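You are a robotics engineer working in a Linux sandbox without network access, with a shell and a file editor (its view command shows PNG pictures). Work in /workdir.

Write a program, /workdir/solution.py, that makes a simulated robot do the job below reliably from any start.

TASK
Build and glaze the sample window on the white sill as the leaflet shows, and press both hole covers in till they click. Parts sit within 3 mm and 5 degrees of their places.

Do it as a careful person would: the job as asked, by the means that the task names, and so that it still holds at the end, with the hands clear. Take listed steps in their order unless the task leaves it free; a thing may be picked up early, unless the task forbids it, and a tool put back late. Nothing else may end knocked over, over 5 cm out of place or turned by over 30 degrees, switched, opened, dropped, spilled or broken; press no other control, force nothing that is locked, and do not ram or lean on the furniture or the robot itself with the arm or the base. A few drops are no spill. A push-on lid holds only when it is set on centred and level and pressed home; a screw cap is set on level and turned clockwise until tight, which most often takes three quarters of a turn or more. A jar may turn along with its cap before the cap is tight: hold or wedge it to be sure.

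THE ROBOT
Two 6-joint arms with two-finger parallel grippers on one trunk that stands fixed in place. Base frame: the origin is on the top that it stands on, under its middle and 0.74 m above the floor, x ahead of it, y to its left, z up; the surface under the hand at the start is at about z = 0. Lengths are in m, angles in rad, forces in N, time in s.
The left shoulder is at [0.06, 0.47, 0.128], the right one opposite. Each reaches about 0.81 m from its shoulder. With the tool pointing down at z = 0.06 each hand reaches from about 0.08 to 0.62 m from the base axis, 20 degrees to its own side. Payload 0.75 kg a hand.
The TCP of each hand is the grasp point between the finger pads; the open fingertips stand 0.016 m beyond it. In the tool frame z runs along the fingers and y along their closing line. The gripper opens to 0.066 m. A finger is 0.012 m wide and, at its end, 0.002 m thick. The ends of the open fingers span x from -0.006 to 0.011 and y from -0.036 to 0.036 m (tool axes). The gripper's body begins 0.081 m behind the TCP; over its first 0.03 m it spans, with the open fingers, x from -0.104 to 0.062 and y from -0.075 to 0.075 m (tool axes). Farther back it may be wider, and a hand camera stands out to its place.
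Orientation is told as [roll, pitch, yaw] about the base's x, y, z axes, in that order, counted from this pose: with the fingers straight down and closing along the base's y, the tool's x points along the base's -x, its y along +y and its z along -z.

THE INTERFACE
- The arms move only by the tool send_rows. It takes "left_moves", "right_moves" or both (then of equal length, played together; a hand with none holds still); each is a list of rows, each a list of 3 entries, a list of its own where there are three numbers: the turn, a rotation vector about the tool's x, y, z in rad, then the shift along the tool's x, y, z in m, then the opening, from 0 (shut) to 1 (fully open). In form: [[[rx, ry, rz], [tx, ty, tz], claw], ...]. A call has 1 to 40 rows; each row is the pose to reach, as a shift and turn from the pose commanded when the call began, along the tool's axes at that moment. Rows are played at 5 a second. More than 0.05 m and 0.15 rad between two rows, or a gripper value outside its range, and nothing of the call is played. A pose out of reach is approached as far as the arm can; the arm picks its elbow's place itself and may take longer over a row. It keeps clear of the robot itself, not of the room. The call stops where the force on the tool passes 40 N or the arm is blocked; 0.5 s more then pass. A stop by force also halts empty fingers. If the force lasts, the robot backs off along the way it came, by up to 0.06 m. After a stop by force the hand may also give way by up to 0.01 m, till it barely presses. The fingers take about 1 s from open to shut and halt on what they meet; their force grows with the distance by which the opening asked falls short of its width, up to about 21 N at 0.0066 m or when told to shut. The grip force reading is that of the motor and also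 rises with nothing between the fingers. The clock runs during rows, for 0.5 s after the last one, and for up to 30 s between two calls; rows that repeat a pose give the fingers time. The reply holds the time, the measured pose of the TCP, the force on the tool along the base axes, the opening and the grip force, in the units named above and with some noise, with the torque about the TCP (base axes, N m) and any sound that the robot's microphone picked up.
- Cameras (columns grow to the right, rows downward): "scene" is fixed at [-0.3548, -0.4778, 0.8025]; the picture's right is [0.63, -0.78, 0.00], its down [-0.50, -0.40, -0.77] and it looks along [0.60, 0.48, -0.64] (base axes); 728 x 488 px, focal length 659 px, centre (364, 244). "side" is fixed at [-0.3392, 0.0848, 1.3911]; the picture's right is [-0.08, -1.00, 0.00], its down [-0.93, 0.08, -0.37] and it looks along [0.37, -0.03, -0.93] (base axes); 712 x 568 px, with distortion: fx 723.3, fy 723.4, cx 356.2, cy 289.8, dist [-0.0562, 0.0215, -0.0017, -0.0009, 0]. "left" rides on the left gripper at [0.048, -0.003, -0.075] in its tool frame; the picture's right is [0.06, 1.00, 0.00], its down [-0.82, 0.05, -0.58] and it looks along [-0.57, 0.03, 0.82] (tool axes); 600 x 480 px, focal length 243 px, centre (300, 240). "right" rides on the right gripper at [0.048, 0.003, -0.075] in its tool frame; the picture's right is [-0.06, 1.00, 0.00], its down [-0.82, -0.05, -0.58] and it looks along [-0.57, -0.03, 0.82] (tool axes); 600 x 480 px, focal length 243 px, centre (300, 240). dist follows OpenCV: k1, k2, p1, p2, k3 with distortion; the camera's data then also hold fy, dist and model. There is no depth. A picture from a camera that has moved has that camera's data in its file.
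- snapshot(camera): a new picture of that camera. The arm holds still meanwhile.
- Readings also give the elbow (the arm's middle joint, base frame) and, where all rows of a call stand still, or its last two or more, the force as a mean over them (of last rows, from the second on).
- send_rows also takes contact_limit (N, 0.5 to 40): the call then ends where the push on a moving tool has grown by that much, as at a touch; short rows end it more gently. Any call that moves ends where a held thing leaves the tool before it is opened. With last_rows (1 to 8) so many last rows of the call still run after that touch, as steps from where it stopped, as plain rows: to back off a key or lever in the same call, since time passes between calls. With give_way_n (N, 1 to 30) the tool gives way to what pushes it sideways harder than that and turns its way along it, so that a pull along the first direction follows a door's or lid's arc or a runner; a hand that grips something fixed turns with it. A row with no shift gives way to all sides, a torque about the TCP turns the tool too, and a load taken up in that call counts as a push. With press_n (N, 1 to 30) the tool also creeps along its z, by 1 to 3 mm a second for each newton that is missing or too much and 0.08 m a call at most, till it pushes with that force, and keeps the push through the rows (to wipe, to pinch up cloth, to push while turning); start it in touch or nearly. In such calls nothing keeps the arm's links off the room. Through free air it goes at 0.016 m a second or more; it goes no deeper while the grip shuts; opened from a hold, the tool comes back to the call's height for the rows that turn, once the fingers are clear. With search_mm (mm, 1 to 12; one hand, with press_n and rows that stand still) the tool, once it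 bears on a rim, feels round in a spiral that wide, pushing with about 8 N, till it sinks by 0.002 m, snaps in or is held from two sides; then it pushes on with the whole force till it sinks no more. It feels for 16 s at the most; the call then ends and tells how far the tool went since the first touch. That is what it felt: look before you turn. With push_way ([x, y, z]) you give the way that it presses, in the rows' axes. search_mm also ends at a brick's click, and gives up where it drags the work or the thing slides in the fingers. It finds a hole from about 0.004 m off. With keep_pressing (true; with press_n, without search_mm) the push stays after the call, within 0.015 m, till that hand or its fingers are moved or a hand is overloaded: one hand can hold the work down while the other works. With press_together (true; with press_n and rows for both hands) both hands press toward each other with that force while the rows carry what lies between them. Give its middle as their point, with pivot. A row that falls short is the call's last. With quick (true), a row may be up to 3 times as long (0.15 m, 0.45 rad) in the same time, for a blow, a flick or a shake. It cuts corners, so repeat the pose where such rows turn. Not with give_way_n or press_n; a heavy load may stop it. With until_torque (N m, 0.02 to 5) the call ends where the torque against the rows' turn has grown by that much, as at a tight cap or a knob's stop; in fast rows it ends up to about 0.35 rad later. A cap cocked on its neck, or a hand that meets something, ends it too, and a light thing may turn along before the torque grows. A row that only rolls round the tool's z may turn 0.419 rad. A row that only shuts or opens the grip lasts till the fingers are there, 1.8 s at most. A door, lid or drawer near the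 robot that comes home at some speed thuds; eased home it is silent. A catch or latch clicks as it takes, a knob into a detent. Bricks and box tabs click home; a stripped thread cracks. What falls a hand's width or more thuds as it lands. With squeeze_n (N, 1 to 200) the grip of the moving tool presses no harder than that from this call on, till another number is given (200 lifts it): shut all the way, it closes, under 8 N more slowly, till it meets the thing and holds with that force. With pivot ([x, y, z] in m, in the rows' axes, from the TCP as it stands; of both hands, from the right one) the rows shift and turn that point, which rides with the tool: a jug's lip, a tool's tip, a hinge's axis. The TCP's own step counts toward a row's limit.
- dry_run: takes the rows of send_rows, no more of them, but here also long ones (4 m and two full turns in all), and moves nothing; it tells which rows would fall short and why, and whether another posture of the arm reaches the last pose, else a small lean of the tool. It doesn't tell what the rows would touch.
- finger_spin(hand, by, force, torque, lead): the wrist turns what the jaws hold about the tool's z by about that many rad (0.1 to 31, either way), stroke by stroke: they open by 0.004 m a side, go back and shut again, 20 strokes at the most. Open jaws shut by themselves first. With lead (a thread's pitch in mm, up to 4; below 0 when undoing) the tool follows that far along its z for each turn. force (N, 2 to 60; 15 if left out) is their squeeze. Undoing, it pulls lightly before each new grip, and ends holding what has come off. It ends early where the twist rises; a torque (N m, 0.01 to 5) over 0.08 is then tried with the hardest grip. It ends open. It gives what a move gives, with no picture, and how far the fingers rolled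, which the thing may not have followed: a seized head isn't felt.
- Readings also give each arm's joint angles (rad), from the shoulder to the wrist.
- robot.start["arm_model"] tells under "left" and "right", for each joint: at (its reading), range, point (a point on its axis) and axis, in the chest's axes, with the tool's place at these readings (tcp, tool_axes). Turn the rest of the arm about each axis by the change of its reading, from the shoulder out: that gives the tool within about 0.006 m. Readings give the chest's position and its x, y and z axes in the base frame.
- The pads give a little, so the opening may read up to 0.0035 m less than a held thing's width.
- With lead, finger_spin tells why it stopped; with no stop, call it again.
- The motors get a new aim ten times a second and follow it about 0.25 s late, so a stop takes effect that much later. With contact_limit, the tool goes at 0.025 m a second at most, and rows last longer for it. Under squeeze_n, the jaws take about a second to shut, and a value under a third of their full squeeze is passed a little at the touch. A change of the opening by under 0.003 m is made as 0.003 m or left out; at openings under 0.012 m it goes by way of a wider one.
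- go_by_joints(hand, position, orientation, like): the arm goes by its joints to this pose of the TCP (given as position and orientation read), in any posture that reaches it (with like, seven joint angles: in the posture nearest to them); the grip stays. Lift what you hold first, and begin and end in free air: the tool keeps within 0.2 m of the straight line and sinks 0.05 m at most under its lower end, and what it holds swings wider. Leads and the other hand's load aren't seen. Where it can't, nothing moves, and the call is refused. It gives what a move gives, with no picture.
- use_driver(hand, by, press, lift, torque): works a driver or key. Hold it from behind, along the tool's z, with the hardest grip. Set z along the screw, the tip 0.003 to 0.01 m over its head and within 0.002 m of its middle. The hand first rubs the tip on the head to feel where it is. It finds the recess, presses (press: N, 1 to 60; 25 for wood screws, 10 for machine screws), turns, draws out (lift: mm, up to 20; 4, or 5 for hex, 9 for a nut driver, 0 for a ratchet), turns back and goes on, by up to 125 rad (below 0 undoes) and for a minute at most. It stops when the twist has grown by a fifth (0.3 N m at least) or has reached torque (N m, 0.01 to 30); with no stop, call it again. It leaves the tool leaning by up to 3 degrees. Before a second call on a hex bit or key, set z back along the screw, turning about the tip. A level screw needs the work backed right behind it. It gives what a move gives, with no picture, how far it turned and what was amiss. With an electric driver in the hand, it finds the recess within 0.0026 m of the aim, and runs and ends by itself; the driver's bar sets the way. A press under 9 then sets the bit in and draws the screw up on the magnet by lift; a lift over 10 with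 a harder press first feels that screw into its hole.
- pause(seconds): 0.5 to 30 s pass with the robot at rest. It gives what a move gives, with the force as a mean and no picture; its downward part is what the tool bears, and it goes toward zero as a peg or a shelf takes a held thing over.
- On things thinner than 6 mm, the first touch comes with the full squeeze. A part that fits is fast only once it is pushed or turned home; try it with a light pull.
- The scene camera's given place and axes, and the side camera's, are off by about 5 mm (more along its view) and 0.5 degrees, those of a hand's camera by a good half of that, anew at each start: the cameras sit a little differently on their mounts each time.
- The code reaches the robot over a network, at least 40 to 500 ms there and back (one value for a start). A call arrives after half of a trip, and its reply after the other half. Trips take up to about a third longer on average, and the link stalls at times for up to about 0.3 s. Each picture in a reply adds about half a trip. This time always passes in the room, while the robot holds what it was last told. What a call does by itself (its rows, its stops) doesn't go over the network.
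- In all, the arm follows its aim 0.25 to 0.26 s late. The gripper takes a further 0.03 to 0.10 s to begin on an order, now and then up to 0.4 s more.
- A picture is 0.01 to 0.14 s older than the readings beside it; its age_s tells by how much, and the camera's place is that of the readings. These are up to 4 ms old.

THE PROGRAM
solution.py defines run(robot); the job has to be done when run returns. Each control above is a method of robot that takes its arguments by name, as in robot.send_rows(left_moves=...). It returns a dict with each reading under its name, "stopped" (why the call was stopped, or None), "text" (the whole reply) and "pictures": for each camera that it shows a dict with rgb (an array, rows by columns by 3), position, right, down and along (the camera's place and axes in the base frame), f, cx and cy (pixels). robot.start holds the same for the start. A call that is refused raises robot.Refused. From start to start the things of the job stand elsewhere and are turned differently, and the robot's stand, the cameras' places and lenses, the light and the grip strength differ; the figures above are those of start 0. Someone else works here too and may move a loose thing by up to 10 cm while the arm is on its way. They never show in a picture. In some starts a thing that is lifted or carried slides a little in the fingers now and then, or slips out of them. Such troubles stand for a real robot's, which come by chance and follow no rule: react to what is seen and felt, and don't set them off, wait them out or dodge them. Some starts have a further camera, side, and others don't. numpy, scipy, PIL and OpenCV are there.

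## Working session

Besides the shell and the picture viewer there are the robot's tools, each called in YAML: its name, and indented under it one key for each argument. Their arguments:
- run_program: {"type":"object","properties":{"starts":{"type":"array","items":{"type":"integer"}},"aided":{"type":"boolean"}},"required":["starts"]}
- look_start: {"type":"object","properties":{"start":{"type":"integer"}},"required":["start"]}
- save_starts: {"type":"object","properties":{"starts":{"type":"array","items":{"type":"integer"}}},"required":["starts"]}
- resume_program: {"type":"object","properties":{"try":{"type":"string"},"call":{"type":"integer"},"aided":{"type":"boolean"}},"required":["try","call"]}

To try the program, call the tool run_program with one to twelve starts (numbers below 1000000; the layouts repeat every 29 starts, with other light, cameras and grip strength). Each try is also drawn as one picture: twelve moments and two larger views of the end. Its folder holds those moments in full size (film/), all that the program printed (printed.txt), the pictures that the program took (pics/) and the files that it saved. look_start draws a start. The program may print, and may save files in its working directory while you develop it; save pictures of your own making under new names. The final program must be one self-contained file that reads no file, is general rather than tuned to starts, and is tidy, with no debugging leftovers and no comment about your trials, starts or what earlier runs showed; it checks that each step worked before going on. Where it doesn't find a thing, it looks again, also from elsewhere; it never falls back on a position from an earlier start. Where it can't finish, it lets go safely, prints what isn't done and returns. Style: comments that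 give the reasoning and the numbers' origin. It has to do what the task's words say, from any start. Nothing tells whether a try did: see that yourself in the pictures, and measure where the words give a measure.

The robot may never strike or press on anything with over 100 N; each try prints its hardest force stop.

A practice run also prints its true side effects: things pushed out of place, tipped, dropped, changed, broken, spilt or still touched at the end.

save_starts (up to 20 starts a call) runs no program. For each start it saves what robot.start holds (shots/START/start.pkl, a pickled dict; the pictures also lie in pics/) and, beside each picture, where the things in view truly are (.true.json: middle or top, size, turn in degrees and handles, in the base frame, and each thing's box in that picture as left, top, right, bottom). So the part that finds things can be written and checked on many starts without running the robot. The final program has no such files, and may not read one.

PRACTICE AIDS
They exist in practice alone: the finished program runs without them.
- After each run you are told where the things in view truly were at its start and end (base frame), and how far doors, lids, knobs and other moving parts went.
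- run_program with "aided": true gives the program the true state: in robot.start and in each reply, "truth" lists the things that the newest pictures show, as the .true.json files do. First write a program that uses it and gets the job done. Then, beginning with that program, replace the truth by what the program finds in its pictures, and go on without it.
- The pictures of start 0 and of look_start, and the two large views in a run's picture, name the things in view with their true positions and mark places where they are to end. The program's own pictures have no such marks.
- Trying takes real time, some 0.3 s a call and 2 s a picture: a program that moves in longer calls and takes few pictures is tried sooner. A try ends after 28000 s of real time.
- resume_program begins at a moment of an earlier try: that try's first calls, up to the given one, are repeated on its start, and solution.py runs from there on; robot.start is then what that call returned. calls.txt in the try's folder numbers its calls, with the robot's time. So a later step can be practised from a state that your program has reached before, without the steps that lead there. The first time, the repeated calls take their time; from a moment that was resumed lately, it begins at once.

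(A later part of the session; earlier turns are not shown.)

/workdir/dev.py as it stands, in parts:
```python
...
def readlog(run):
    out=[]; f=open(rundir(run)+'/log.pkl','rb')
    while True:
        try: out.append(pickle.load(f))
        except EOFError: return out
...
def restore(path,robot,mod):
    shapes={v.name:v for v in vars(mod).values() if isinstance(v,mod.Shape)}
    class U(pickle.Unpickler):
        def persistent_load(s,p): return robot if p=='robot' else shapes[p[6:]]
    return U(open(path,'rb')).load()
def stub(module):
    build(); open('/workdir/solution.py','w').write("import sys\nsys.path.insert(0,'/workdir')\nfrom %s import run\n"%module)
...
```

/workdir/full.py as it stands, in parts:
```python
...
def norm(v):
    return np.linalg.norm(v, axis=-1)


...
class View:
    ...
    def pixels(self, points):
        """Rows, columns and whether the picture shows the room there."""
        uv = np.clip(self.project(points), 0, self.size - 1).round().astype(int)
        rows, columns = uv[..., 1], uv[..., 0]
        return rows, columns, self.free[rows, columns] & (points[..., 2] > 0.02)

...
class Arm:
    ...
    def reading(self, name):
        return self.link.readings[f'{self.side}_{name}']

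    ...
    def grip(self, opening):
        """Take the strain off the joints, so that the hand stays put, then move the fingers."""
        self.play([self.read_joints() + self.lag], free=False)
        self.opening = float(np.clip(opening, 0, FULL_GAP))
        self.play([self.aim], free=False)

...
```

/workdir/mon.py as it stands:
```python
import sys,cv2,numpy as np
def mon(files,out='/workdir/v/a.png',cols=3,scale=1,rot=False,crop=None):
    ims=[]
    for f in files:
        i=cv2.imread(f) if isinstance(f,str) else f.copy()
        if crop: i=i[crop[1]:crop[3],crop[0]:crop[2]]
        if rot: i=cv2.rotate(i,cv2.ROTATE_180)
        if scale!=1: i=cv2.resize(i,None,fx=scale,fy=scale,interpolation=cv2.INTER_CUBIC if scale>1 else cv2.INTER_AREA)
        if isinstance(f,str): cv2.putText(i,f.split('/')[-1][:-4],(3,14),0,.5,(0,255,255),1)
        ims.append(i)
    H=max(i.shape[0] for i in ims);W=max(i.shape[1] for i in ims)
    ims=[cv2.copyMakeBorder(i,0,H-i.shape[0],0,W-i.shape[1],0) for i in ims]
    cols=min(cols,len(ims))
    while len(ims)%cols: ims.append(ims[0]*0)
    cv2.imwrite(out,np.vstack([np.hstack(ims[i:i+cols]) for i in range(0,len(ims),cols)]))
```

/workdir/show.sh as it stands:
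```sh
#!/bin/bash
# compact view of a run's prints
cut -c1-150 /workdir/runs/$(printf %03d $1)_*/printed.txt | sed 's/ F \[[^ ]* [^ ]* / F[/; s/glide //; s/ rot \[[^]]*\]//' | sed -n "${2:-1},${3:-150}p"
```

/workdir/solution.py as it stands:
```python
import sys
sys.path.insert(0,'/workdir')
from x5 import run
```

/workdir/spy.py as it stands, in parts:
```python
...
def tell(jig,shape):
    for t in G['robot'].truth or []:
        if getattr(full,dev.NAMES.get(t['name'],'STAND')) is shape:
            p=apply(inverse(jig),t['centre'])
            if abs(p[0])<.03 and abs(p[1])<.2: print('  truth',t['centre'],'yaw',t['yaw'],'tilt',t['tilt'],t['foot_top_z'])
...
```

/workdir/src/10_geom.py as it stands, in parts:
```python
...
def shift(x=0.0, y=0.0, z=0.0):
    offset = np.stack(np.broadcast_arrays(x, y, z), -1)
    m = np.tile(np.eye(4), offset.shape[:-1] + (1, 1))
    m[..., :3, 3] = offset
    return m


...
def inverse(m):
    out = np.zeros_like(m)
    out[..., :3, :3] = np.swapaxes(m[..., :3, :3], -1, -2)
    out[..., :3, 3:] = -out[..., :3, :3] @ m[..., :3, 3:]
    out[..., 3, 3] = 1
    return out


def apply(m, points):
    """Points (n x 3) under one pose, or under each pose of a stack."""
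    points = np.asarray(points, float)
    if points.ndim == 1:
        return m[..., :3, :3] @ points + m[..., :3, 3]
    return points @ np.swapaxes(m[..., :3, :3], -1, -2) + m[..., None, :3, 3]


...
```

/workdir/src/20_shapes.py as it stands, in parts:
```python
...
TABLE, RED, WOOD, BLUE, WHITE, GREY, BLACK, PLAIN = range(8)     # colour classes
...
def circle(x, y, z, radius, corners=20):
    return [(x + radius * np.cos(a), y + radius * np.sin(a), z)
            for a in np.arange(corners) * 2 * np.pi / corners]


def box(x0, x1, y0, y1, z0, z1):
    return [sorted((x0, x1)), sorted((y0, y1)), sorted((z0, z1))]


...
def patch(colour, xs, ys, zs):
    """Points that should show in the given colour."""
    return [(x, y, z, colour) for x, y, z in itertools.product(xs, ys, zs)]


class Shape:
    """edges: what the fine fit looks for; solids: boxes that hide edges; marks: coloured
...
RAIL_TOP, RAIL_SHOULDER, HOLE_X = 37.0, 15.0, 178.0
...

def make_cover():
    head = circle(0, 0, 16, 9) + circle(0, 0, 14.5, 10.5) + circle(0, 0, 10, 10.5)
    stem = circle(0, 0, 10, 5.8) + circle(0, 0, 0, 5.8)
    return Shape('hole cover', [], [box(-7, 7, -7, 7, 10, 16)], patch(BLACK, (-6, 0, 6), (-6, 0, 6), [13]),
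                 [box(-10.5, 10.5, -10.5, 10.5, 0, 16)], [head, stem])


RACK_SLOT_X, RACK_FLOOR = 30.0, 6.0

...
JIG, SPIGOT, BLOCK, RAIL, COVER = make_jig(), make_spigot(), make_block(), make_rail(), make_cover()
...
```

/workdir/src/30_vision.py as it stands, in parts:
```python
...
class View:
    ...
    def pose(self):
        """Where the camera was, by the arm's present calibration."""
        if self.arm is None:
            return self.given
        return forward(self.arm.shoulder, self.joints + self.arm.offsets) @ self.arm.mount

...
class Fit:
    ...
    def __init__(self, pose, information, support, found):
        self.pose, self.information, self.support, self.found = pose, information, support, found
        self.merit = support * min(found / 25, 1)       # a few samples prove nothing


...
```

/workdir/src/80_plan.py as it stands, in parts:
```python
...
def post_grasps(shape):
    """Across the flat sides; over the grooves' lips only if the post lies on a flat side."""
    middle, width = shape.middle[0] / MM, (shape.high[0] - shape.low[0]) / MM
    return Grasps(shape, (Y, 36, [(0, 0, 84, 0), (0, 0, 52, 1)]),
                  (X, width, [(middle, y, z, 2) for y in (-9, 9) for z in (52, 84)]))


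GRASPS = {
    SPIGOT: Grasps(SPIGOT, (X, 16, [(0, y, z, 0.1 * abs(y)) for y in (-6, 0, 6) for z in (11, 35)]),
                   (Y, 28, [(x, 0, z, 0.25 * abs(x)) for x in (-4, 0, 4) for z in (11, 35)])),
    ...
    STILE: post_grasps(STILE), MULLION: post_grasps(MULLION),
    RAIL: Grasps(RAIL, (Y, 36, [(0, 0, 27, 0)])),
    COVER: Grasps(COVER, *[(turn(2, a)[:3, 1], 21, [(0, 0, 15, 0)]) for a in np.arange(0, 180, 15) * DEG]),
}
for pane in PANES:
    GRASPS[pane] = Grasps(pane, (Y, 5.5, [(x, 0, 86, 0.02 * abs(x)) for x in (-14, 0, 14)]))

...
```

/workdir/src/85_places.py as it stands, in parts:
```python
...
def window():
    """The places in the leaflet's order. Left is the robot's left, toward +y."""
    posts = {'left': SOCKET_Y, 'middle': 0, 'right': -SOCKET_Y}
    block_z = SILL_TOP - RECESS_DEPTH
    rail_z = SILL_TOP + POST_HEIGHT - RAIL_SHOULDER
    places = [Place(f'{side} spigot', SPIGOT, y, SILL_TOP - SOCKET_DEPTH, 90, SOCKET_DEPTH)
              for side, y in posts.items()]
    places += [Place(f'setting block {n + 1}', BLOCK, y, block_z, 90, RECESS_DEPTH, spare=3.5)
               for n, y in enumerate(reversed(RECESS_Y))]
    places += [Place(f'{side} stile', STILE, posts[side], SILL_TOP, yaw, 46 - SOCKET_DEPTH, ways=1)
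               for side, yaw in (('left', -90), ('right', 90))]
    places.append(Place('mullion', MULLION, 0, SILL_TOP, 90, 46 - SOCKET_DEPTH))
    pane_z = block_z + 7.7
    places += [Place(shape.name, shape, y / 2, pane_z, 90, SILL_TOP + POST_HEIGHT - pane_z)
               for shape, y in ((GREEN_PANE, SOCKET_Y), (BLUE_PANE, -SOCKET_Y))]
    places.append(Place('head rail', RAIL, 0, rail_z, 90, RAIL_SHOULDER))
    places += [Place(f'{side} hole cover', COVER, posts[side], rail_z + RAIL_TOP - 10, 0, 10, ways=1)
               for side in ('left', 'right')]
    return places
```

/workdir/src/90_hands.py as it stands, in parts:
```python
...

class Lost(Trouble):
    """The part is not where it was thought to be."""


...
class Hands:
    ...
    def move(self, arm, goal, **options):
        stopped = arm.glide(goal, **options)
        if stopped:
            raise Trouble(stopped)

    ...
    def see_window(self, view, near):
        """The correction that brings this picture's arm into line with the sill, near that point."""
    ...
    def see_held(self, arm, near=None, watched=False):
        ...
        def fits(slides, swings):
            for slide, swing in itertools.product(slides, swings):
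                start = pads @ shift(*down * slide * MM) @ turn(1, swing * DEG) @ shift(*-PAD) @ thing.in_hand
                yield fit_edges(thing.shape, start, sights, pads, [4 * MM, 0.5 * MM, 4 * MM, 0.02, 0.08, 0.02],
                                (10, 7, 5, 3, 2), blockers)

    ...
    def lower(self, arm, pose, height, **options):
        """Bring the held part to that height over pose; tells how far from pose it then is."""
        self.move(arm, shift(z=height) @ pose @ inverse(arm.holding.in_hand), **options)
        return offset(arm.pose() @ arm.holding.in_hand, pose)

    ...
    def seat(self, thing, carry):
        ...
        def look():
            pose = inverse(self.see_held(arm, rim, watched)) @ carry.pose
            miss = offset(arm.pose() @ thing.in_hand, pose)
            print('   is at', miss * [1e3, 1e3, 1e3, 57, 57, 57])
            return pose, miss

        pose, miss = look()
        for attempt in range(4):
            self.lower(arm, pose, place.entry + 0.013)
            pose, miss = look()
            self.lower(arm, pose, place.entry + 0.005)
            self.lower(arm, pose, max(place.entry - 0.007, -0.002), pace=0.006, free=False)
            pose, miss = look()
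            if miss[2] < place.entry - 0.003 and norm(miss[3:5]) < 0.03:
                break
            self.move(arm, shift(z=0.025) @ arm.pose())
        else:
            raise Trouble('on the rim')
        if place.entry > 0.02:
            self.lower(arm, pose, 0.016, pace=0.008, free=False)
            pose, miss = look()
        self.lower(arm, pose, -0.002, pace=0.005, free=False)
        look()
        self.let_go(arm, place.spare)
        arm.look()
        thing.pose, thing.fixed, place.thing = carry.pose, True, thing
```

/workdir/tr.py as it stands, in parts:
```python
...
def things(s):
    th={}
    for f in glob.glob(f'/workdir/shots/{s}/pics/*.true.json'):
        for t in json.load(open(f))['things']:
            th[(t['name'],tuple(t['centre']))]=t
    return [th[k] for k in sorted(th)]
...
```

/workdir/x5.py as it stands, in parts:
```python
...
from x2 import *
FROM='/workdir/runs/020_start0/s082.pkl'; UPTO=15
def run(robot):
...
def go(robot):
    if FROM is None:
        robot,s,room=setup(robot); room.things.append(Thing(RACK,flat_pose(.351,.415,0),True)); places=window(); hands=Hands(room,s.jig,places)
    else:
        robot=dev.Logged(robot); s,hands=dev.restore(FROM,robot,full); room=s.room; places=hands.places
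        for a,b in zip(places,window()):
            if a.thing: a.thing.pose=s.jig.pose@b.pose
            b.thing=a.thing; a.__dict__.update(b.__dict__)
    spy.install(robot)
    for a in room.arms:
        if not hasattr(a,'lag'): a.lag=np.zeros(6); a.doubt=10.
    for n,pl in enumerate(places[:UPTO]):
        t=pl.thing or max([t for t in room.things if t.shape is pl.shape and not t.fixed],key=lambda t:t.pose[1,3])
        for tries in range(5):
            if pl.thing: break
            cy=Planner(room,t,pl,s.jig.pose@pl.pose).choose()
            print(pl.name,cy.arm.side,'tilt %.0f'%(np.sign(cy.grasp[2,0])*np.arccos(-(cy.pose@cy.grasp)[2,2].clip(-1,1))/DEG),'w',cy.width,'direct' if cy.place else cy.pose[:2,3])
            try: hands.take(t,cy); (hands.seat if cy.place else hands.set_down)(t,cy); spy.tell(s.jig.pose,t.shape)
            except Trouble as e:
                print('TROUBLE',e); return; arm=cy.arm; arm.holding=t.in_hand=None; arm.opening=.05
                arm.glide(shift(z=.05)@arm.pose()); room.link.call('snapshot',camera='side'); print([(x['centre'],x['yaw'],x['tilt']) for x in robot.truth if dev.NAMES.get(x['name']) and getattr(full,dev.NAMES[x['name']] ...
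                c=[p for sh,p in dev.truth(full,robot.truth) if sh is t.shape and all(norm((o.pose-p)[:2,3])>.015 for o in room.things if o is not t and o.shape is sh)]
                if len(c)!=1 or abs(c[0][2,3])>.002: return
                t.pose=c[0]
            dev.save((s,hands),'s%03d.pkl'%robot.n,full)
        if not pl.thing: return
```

View /workdir/v/a.jpg

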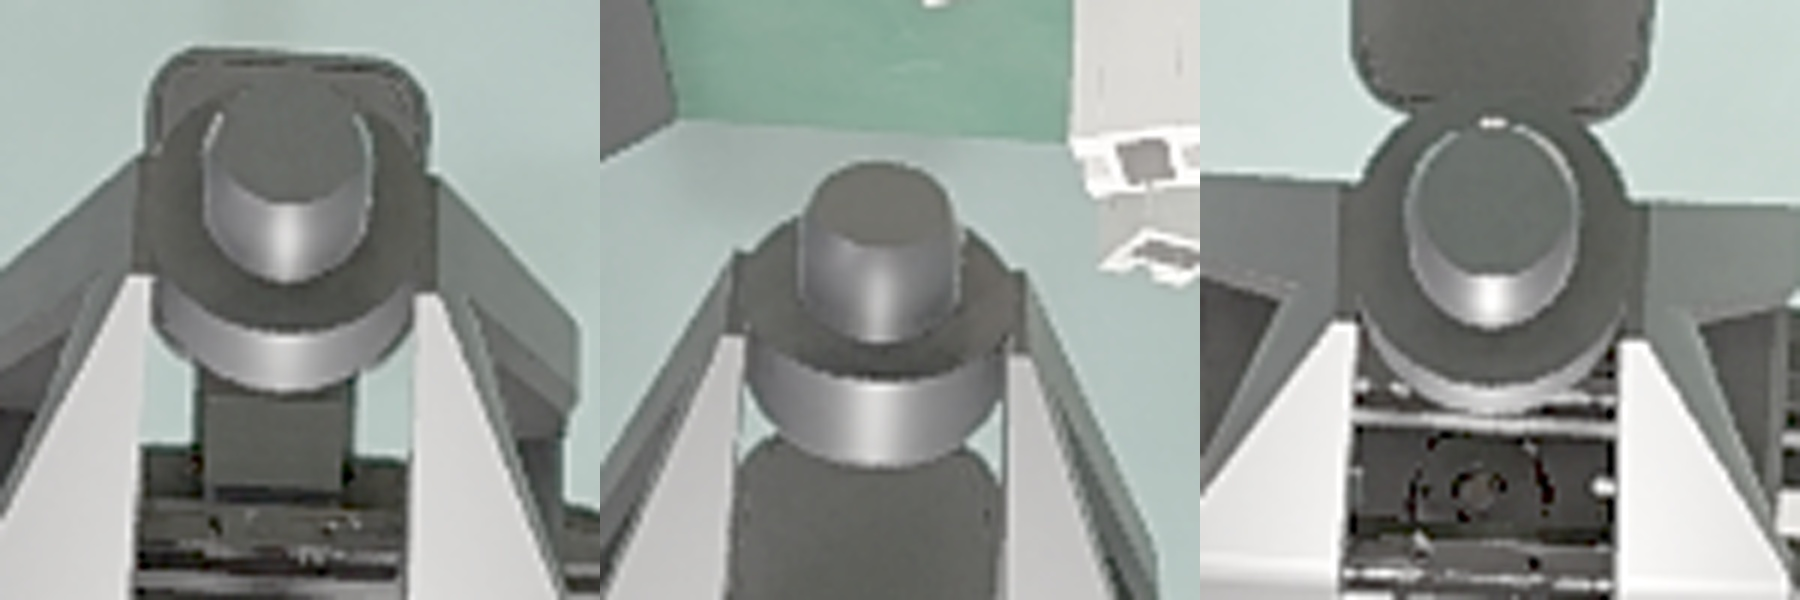

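```bash
cd /workdir; python3 - <<'E'
p='src/20_shapes.py'; s=open(p).read()
a=s.index("def make_cover():"); b=s.index("RACK_SLOT_X")
s=s[:a]+'''COVER_STEM, COVER_TOP = 8.0, 16.0


def make_cover():
    head = circle(0, 0, COVER_TOP, 9.6) + circle(0, 0, 15, 10.5) + circle(0, 0, COVER_STEM, 10.5)
    stem = circle(0, 0, COVER_STEM, 6.1) + circle(0, 0, 3, 6.1) + circle(0, 0, 0, 5.3)
    return Shape('hole cover', [], [box(-7, 7, -7, 7, 9, 15)], patch(BLACK, (-6, 0, 6), (-6, 0, 6), (9, 15)),
                 [box(-10.5, 10.5, -10.5, 10.5, 0, COVER_TOP)], [head, stem])


'''+s[b:]
open(p,'w').write(s)
p='src/85_places.py'; s=open(p).read()
s=s.replace("rail_z + RAIL_TOP - 10, 0, 10, ways=1)","rail_z + RAIL_TOP - COVER_STEM, 0, COVER_STEM, ways=1)"); open(p,'w').write(s)
p='src/30_vision.py'; s=open(p).read(); s=s.replace("min(found / 25, 1)","min(found / 14, 1)"); open(p,'w').write(s)
p='src/80_plan.py'; s=open(p).read()
s=s.replace("(Y, 36, [(0, 0, 84, 0), (0, 0, 52, 1)])","(Y, 36, [(0, 0, 66, 0), (0, 0, 86, 1), (0, 0, 52, 1)])")
s=s.replace("for z in (11, 35)]","for z in (16, 30)]")
s=s.replace("(0, 0, 27, 0)","(0, 0, 23.5, 0)").replace("21, [(0, 0, 15, 0)]","21, [(0, 0, 14, 0)]")
s=s.replace("[(x, 0, 86, 0.02 * abs(x)) for x in (-14, 0, 14)]","[(x, 0, z, 0.02 * abs(x) + cost) for x in (-14, 0, 14)\n                                          for z, cost in ((62, 0), (84, 1))]")
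open(p,'w').write(s)
p='src/90_hands.py'; s=open(p).read()
s=s.replace("[4 * MM, 0.5 * MM, 4 * MM, 0.02, 0.08, 0.02]","[2 * MM, 0.5 * MM, 2 * MM, 0.02, 0.04, 0.02]")
s+='''
    def press(self, arm, place):
        """Push a cover home with the shut fingertips, a little harder each time, till it clicks."""
        top = apply(self.jig.pose @ place.pose, [0, 0, COVER_TOP * MM])
        arm.grip(0)
        top = apply(inverse(self.see_window(arm.look(), top)), top)
        tool = shift(*(top - apply(arm.pose(), TIPS))) @ arm.pose()
        for height in (0.02, 0.009):
            self.move(arm, shift(z=height) @ tool)
        for depth in np.arange(0, 0.015, 0.002):
            self.move(arm, shift(z=-depth) @ tool, pace=0.005, free=False)
            if 'click' in str(arm.link.readings.get('heard')) or arm.reading('contact_force')[2] > 33:
                break
        self.move(arm, shift(z=0.04) @ tool)
        arm.look()
'''
s=s.replace("class Lost(Trouble):","TIPS = np.array([3.5, 0, 16.3]) * MM    # the middle of the shut fingertips, in the tool frame\n\n\nclass Lost(Trouble):")
s=s.replace("        self.lower(arm, pose, -0.002, pace=0.005, free=False)\n        look()\n","        self.lower(arm, pose, -0.002 * (thing.shape is not COVER), pace=0.005, free=False)\n        look()\n")
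s=s.replace("max(place.entry - 0.007, -0.002)","max(place.entry - 0.006, -0.002)")
open(p,'w').write(s)
s=open('x5.py').read()
s=s.replace("020_start0/s082.pkl","021_start0/s098.pkl").replace("spy.tell(s.jig.pose,t.shape)","spy.tell(s.jig.pose,t.shape); cy.place and t.shape is COVER and (hands.press(cy.arm,pl),spy.tell(s.jig.pose,t.shape))")
open('x5.py','w').write(s)
E
ls runs/021_start0/*.pkl; python3 -c "import dev; dev.stub('x5')"
```

```text
runs/021_start0/log.pkl
runs/021_start0/s031.pkl
runs/021_start0/s070.pkl
runs/021_start0/s098.pkl
runs/021_start0/s117.pkl
runs/021_start0/s146.pkl
```

resume_program:
  try: "021_start0"
  call: 419
  aided: true

```text
start 0: the program ran to its end; ended at 850 s after 95 calls; force stops 0; side effects: none; picture: runs/022_start0/film.png
truly, at the start (base frame, m): frame spigot middle [0.417, 0.017, 0.023], turned -64.0 degrees; white window stile middle [0.268, -0.239, 0.052], turned -155.0 degrees; frame spigot middle [0.034, 0.094, 0.023], turned 165.0 degrees; white window mullion middle [0.334, -0.336, 0.052], turned 20.0 degrees; frame spigot middle [0.357, -0.102, 0.023], turned -64.0 degrees; white window stile middle [0.355, -0.404, 0.052], turned -111.0 degrees; blue setting block middle [0.085, 0.094, 0.009], turned 15.0 degrees; blue setting block middle [0.122, 0.264, 0.009], turned -21.0 degrees; blue setting block middle [0.186, 0.384, 0.009], turned 89.0 degrees; blue setting block middle [0.369, 0.104, 0.009], turned -86.0 degrees; green tinted pane middle [0.321, 0.415, 0.055], turned -90.0 degrees; blue tinted pane middle [0.381, 0.415, 0.055], turned -90.0 degrees; white head rail middle [0.164, 0.041, 0.019], turned -92.0 degrees; black hole cover middle [0.502, -0.301, 0.008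], turned 136.0 degrees; black hole cover middle [0.271, -0.403, 0.008], turned 27.0 degrees; leaflet middle [0.566, 0.071, 0.133], turned -90.0 degrees
truly, at the end (base frame, m): frame spigot middle [0.291, 0.07, 0.043], turned -90.0 degrees; white window stile middle [0.291, 0.243, 0.092], turned -90.0 degrees; white window mullion middle [0.201, -0.032, 0.018], turned -1.0 degrees; white window stile middle [0.292, -0.104, 0.092], turned 90.0 degrees; blue setting block middle [0.291, -0.057, 0.044], turned -90.0 degrees; blue setting block middle [0.292, 0.121, 0.044], turned -90.0 degrees; blue setting block middle [0.291, 0.196, 0.044], turned -91.0 degrees; blue setting block middle [0.292, 0.017, 0.044], turned 90.0 degrees; green tinted pane middle [0.292, 0.157, 0.092], turned -90.0 degrees; blue tinted pane middle [0.292, -0.021, 0.092], turned -90.0 degrees; white head rail middle [0.292, 0.069, 0.148], turned 90.0 degrees; black hole cover middle [0.292, 0.247, 0.167], turned 0.0 degrees; black hole cover middle [0.292, -0.109, 0.167], turned -9.0 degrees; leaflet middle [0.566, 0.071, 0.133], turned -90.0 degrees
2] F [1.7 0.7 5.1]  
  64 fit hole cover 0.85/37 [0.1 -0.1 -0.0 -0.0 -0.0 -0.7]
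  66 grip 0.0 -> 19.7 moved [-0.1 0.4 -0.3] 
  67 r glide dz 15.0 miss [-1.1 -0.4 -1.0] rot [-0.0 0.2 -0.1] F [0.1 -0.6 -8.0]  
  69 fit window 0.76/619 [0.2 -0.6 0.4 0.3 0.2 0.0]
  69 fit hole cover 0.91/23 [-0.3 0.8 0.4 -0.2 -0.3 -0.0]
   is at [ 1.9  -2.31 32.98 -0.58 -1.02 -0.16]
  70 r glide dz -12.0 miss [1.3 0.8 -0.1] rot [0.1 -0.1 -0.1] F [0.5 2.4 5.3]  
  71 fit window 0.70/568 [0.7 -0.7 0.3 0.3 0.2 0.1]
  71 fit hole cover 0.87/22 [0.4 0.1 -0.5 -0.0 -0.6 0.0]
   is at [ 0.41  1.   21.56  0.12 -0.73 -0.15]
  72 r glide dz -8.6 miss [-0.0 -0.1 1.1] rot [0.0 -0.2 -0.1] F [1.2 1.9 5.6]  
  73 r glide dz -12.1 miss [0.3 0.1 0.0] rot [0.0 -0.0 -0.2] F [0.3 1.9 5.4]  
  74 fit window 0.69/538 [0.7 -0.8 0.4 0.3 0.3 0.0]
  74 fit hole cover 0.96/24 [-0.3 0.0 0.4 -0.0 0.0 -0.0]
   is at [ 0.63  0.22  1.46  0.08 -0.06 -0.15]
  75 r glide dz -1.5 miss [0.6 0.3 1.0] rot [0.2 -0.1 0.2] F [3.5 4.5 4.9]  
  76 fit window 0.70/541 [0.6 -0.8 0.6 0.3 0.3 0.1]
  76 fit hole cover 0.98/24 [-0.0 -0.0 0.1 0.0 -0.0 -0.0]
   is at [ 0.75  0.26  0.75  0.15 -0.05  0.18]
  78 grip 32.5 -> 32.6 moved [0.2 0.6 0.2] 
  79 r glide dz 45.0 miss [0.0 -1.4 0.5] rot [0.2 -0.0 -0.1] F [-8.1 -10.0 -6.0]  
  truth [0.292, 0.247, 0.167] yaw 0.0 tilt 0 [0.159, 0.175]
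  truth [0.292, -0.109, 0.168] yaw -9.0 tilt 0 [0.16, 0.176]
  82 grip 0.0 -> 0.0 moved [0.1 0.1 0.5] 
  83 fit window 0.77/598 [0.8 -0.3 0.6 0.2 0.3 0.1]
  84 r glide dz -18.6 miss [0.1 1.3 0.6] rot [0.2 -0.1 0.2] F [10.1 12.2 4.4]  
  85 r glide dz -11.6 miss [0.5 0.8 0.2] rot [0.1 -0.1 -0.0] F [7.0 10.2 3.9]  
  86 r glide dz -9.2 miss [0.4 0.7 1.6] rot [0.1 -0.0 0.0] F [4.4 6.9 6.4]  
  87 r glide dz -3.6 miss [0.4 0.8 3.5] rot [0.2 -0.1 0.1] F [7.1 10.8 8.9]  
  88 r glide dz -5.5 miss [0.6 0.9 5.3] rot [0.5 -0.3 0.1] F [4.2 6.0 14.9]  
  89 r glide dz -7.3 miss [0.7 1.0 7.2] rot [0.7 -0.6 0.1] F [2.8 5.0 18.4]  
  90 r glide dz -9.2 miss [0.7 1.0 9.2] rot [1.0 -0.7 0.0] F [3.8 5.1 17.9]  
  91 r glide dz -11.2 miss [0.7 1.1 11.2] rot [1.1 -0.6 0.0] F [-1.3 -0.7 17.1]  
  92 r glide dz -13.2 miss [0.8 0.7 12.1] rot [1.1 -0.7 0.1] F [0.0 -0.3 20.4] heard=snap 
  93 r glide dz -14.1 miss [0.6 0.6 14.2] rot [1.4 -0.8 0.1] F [1.2 -1.2 23.6]  
  94 r glide dz 39.8 miss [0.1 -0.2 -1.1] rot [-0.2 0.2 0.1] F [-7.0 -10.8 -6.8]  
  truth [0.292, 0.247, 0.167] yaw 0.0 tilt 0 [0.159, 0.175]
  truth [0.292, -0.109, 0.167] yaw -9.0 tilt 0 [0.159, 0.175]
```

```bash
cd /workdir; ./show.sh 22 1 76 | grep -v "fit hole cover 0.[0-4]" | tail -48; python3 - <<'E'
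import dev
L=dev.readlog(22)
for n,(name,k,r) in enumerate(L):
    if r.get('heard'): print(n,r['text'][:1500] if n>90 else r['heard'])
E
```

```text
  33 fit hole cover 0.95/25 [0.1 -0.0 -0.1 -0.0 -0.5 0.0]
   is at [-0.97  0.05 20.61 -0.1  -0.32  0.08]
  34 l dz -7.6 miss [-0.8 -1.5 0.3] F[3.7]  
  35 l dz -11.3 miss [0.7 -0.1 0.3] F[10.4]  
  36 fit window 0.79/609 [-0.4 -0.2 1.5 -0.1 -0.1 0.1]
  36 fit hole cover 0.99/26 [-0.2 0.0 0.2 0.0 -0.1 -0.0]
   is at [ 0.77 -0.18  1.33 -0.15 -0.49  0.14]
  37 l dz -1.3 miss [0.2 -0.4 1.4] F[0.9]  
  38 fit window 0.79/608 [-0.6 -0.4 1.4 -0.0 -0.2 0.1]
  38 fit hole cover 0.99/26 [-0.0 0.0 0.1 0.0 -0.1 -0.0]
   is at [ 0.45 -0.25  1.35 -0.43 -0.12  0.09]
  40 grip 32.7 -> 32.6 moved [-0.0 -0.4 0.1] 
  41 l dz 45.0 miss [0.1 0.5 -0.1] F[-5.3]  
  truth [0.291, 0.248, 0.168] yaw 0.0 tilt 0 [0.16, 0.176]
  44 grip 0.0 -> 0.0 moved [0.1 -0.1 0.5] 
  45 fit window 0.83/648 [-0.2 -0.2 0.2 -0.1 -0.1 0.1]
  46 l dz -19.8 miss [-0.0 -0.1 0.5] F[5.2]  
  47 l dz -11.5 miss [-0.2 0.0 -0.2] F[3.5]  
  48 l dz -8.8 miss [0.3 -0.5 1.8] F[12.8]  
  49 l dz -3.8 miss [0.8 -0.6 3.8] F[13.3]  
  50 l dz -5.8 miss [0.9 -0.6 5.6] F[17.4]  
  51 l dz -7.6 miss [0.9 -0.5 6.8] F[21.3] heard=snap 
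  52 l dz -8.8 miss [1.4 -0.7 8.9] F[23.5]  
  53 l dz -10.9 miss [1.5 -0.9 10.8] F[28.6]  
  54 l dz -12.8 miss [2.2 -0.9 12.9] F[30.6]  
  55 l dz -14.9 miss [2.0 -1.1 14.8] F[32.8]  
  56 l dz 39.2 miss [-0.7 -0.1 -0.7] F[-6.0]  
  truth [0.292, 0.247, 0.167] yaw 0.0 tilt 0 [0.159, 0.175]
right hole cover right tilt -0 w 0.021 direct
  60 fit hole cover 0.79/30 [2.0 -0.3 -0.4 -0.0 -0.0 -0.1]
  61 r dz -23.3 miss [-0.3 2.2 0.9] F[5.2]  
  62 r dz -14.9 miss [1.1 0.2 -0.1] F[4.5]  
  63 r dz -9.9 miss [-0.7 0.1 -0.1] F[5.1]  
  64 fit hole cover 0.85/37 [0.1 -0.1 -0.0 -0.0 -0.0 -0.7]
  66 grip 0.0 -> 19.7 moved [-0.1 0.4 -0.3] 
  67 r dz 15.0 miss [-1.1 -0.4 -1.0] F[-8.0]  
  69 fit window 0.76/619 [0.2 -0.6 0.4 0.3 0.2 0.0]
  69 fit hole cover 0.91/23 [-0.3 0.8 0.4 -0.2 -0.3 -0.0]
   is at [ 1.9  -2.31 32.98 -0.58 -1.02 -0.16]
  70 r dz -12.0 miss [1.3 0.8 -0.1] F[5.3]  
  71 fit window 0.70/568 [0.7 -0.7 0.3 0.3 0.2 0.1]
  71 fit hole cover 0.87/22 [0.4 0.1 -0.5 -0.0 -0.6 0.0]
   is at [ 0.41  1.   21.56  0.12 -0.73 -0.15]
  72 r dz -8.6 miss [-0.0 -0.1 1.1] F[5.6]  
  73 r dz -12.1 miss [0.3 0.1 0.0] F[5.4]  
  74 fit window 0.69/538 [0.7 -0.8 0.4 0.3 0.3 0.0]
  74 fit hole cover 0.96/24 [-0.3 0.0 0.4 -0.0 0.0 -0.0]
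   is at [ 0.63  0.22  1.46  0.08 -0.06 -0.15]
51 snap
92 time: 846.2
left_position: [0.3407, 0.453, 0.287]
left_orientation: [0.009, 0.0, -0.017]
left_contact_force: [2.2, -0.4, 0.5]
left_wrist_torque: [-0.05, -0.07, 0.03]
left_finger_gap: 0.0
left_gripper_force: 16.6
left_joint angles: [0.066, -0.241, 0.0, 1.632, -0.009, 1.752, 0.047]
left_elbow: [0.046, 0.4707, 0.4342]
right_position: [0.2962, -0.1111, 0.1913]
right_orientation: [0.037, 0.037, -0.059]
right_contact_force: [0.0, -0.3, 20.4]
right_wrist_torque: [0.02, 0.13, 0.0]
right_finger_gap: 0.0
right_gripper_force: 16.5
right_joint angles: [0.965, 0.234, 0.0, 1.388, 0.051, 1.508, 1.021]
right_elbow: [0.1329, -0.3651, 0.4059]
right joints allow a turn about the tool's z of: [1.92, -4.014]
chest position: [-0.0, 0.0002, 0.1281]
chest axes: [[1.0, 0.0, 0.0002], [0.0, 1.0, 0.0], [-0.0002, 0.0, 1.0]]
heard: snap
```

```bash
cd /workdir; cat t4.py; cat sim.py; cat > w4.py <<'E'
import dev,full,tr
from full import *
def cover(views):
    xs,ys=np.meshgrid(np.arange(.7,-.15,-.004),np.arange(.7,-.7,-.004),indexing='ij'); P=np.stack([xs,ys,0*xs+.01],-1).reshape(-1,3); c=0
    for v in views:
        p=apply(inverse(v.pose),P); c=c+(v.pixels(p)[2]&(norm(p)<.55))
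    return c.reshape(xs.shape)
def show(views):
    im=cv2.applyColorMap(np.clip(cover(views)*50,0,255).astype(np.uint8),cv2.COLORMAP_VIRIDIS); im=cv2.resize(im,None,fx=2,fy=2,interpolation=0)
    for k in range(29):
        for t in tr.things(k):
            if t['name'] in dev.NAMES: cv2.circle(im,(int((.7-t['centre'][1])*500),int((.7-t['centre'][0])*500)),2,(0,0,255),-1)
    return im
if __name__=='__main__':
    ims=[show(dev.restore(f'runs/008_start{k}/survey.pkl',None,full).views) for k in(0,12,20,27)]
    cv2.imwrite('v/a.png',np.vstack([np.hstack(ims[:2]),np.hstack(ims[2:])]))
E
python3 w4.py
```

```text
import dev,full,tr,sys
from full import *
from mon import mon
k=int(sys.argv[1]); s=dev.restore(f'runs/008_start{k}/survey.pkl',None,full); ims=[]
for v in s.views:
    im=dev.draw(vars(full),v,v.pose,JIG,s.jig.pose); dev.draw(vars(full),v,v.pose,LEAFLET,s.leaflet.pose,im)
    for sh,p in dev.truth(full,tr.things(k)): dev.draw(vars(full),v,v.pose,sh,p,im,col=(0,255,255))
    ims.append(im)
mon(ims[int(sys.argv[2]):][:12],cols=4,rot=True,scale=.8)
# kinematic stand-in: checks planning and row limits without the robot
import dev, full, tr, numpy as np
from full import *
class Fake:
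    Refused=dev.Refused
    def __init__(s,k): s.start=tr.start(k); s.r=dict(s.start); s.n=0; s.rows=0; s.T={}
    def send_rows(s,**k):
        s.n+=1
        for h in('left','right'):
            if h+'_moves' not in k: continue
            if h not in s.T:
                T=shift(*s.r[h+'_position']); T[:3,:3]=Rotation.from_euler('xyz',s.r[h+'_orientation']).as_matrix(); s.T[h]=T@TOOL_DOWN
            M=from_twist([[0]*6]+[r[1]+r[0] for r in k[h+'_moves']]); d=to_twist(inverse(M[:-1])@M[1:]); s.rows+=len(d)
            assert len(d)<=40 and norm(d[:,:3]).max()<.05 and norm(d[:,3:]).max()<.15,(norm(d[:,:3]).max(),norm(d[:,3:]).max())
            T=s.T[h]=s.T[h]@M[-1]; s.r={**s.r,h+'_position':T[:3,3],h+'_orientation':Rotation.from_matrix((T@TOOL_DOWN)[:3,:3]).as_euler('xyz'),h+'_finger_gap':k[h+'_moves'][-1][2]*.066,'stopped':None,'text':''}
        return s.r
    def snapshot(s,camera): s.n+=1; return {'pictures':{camera:s.start['pictures'][camera]}}
if __name__=='__main__':
  import time
  full.Calibration.see_sill=lambda s,v:True
  for k in range(29):
    f=Fake(k); s=Survey(Room(f)); t=time.time(); s.run(); print(k,len(s.views),f.n,f.rows,'%.1f'%(time.time()-t))
```

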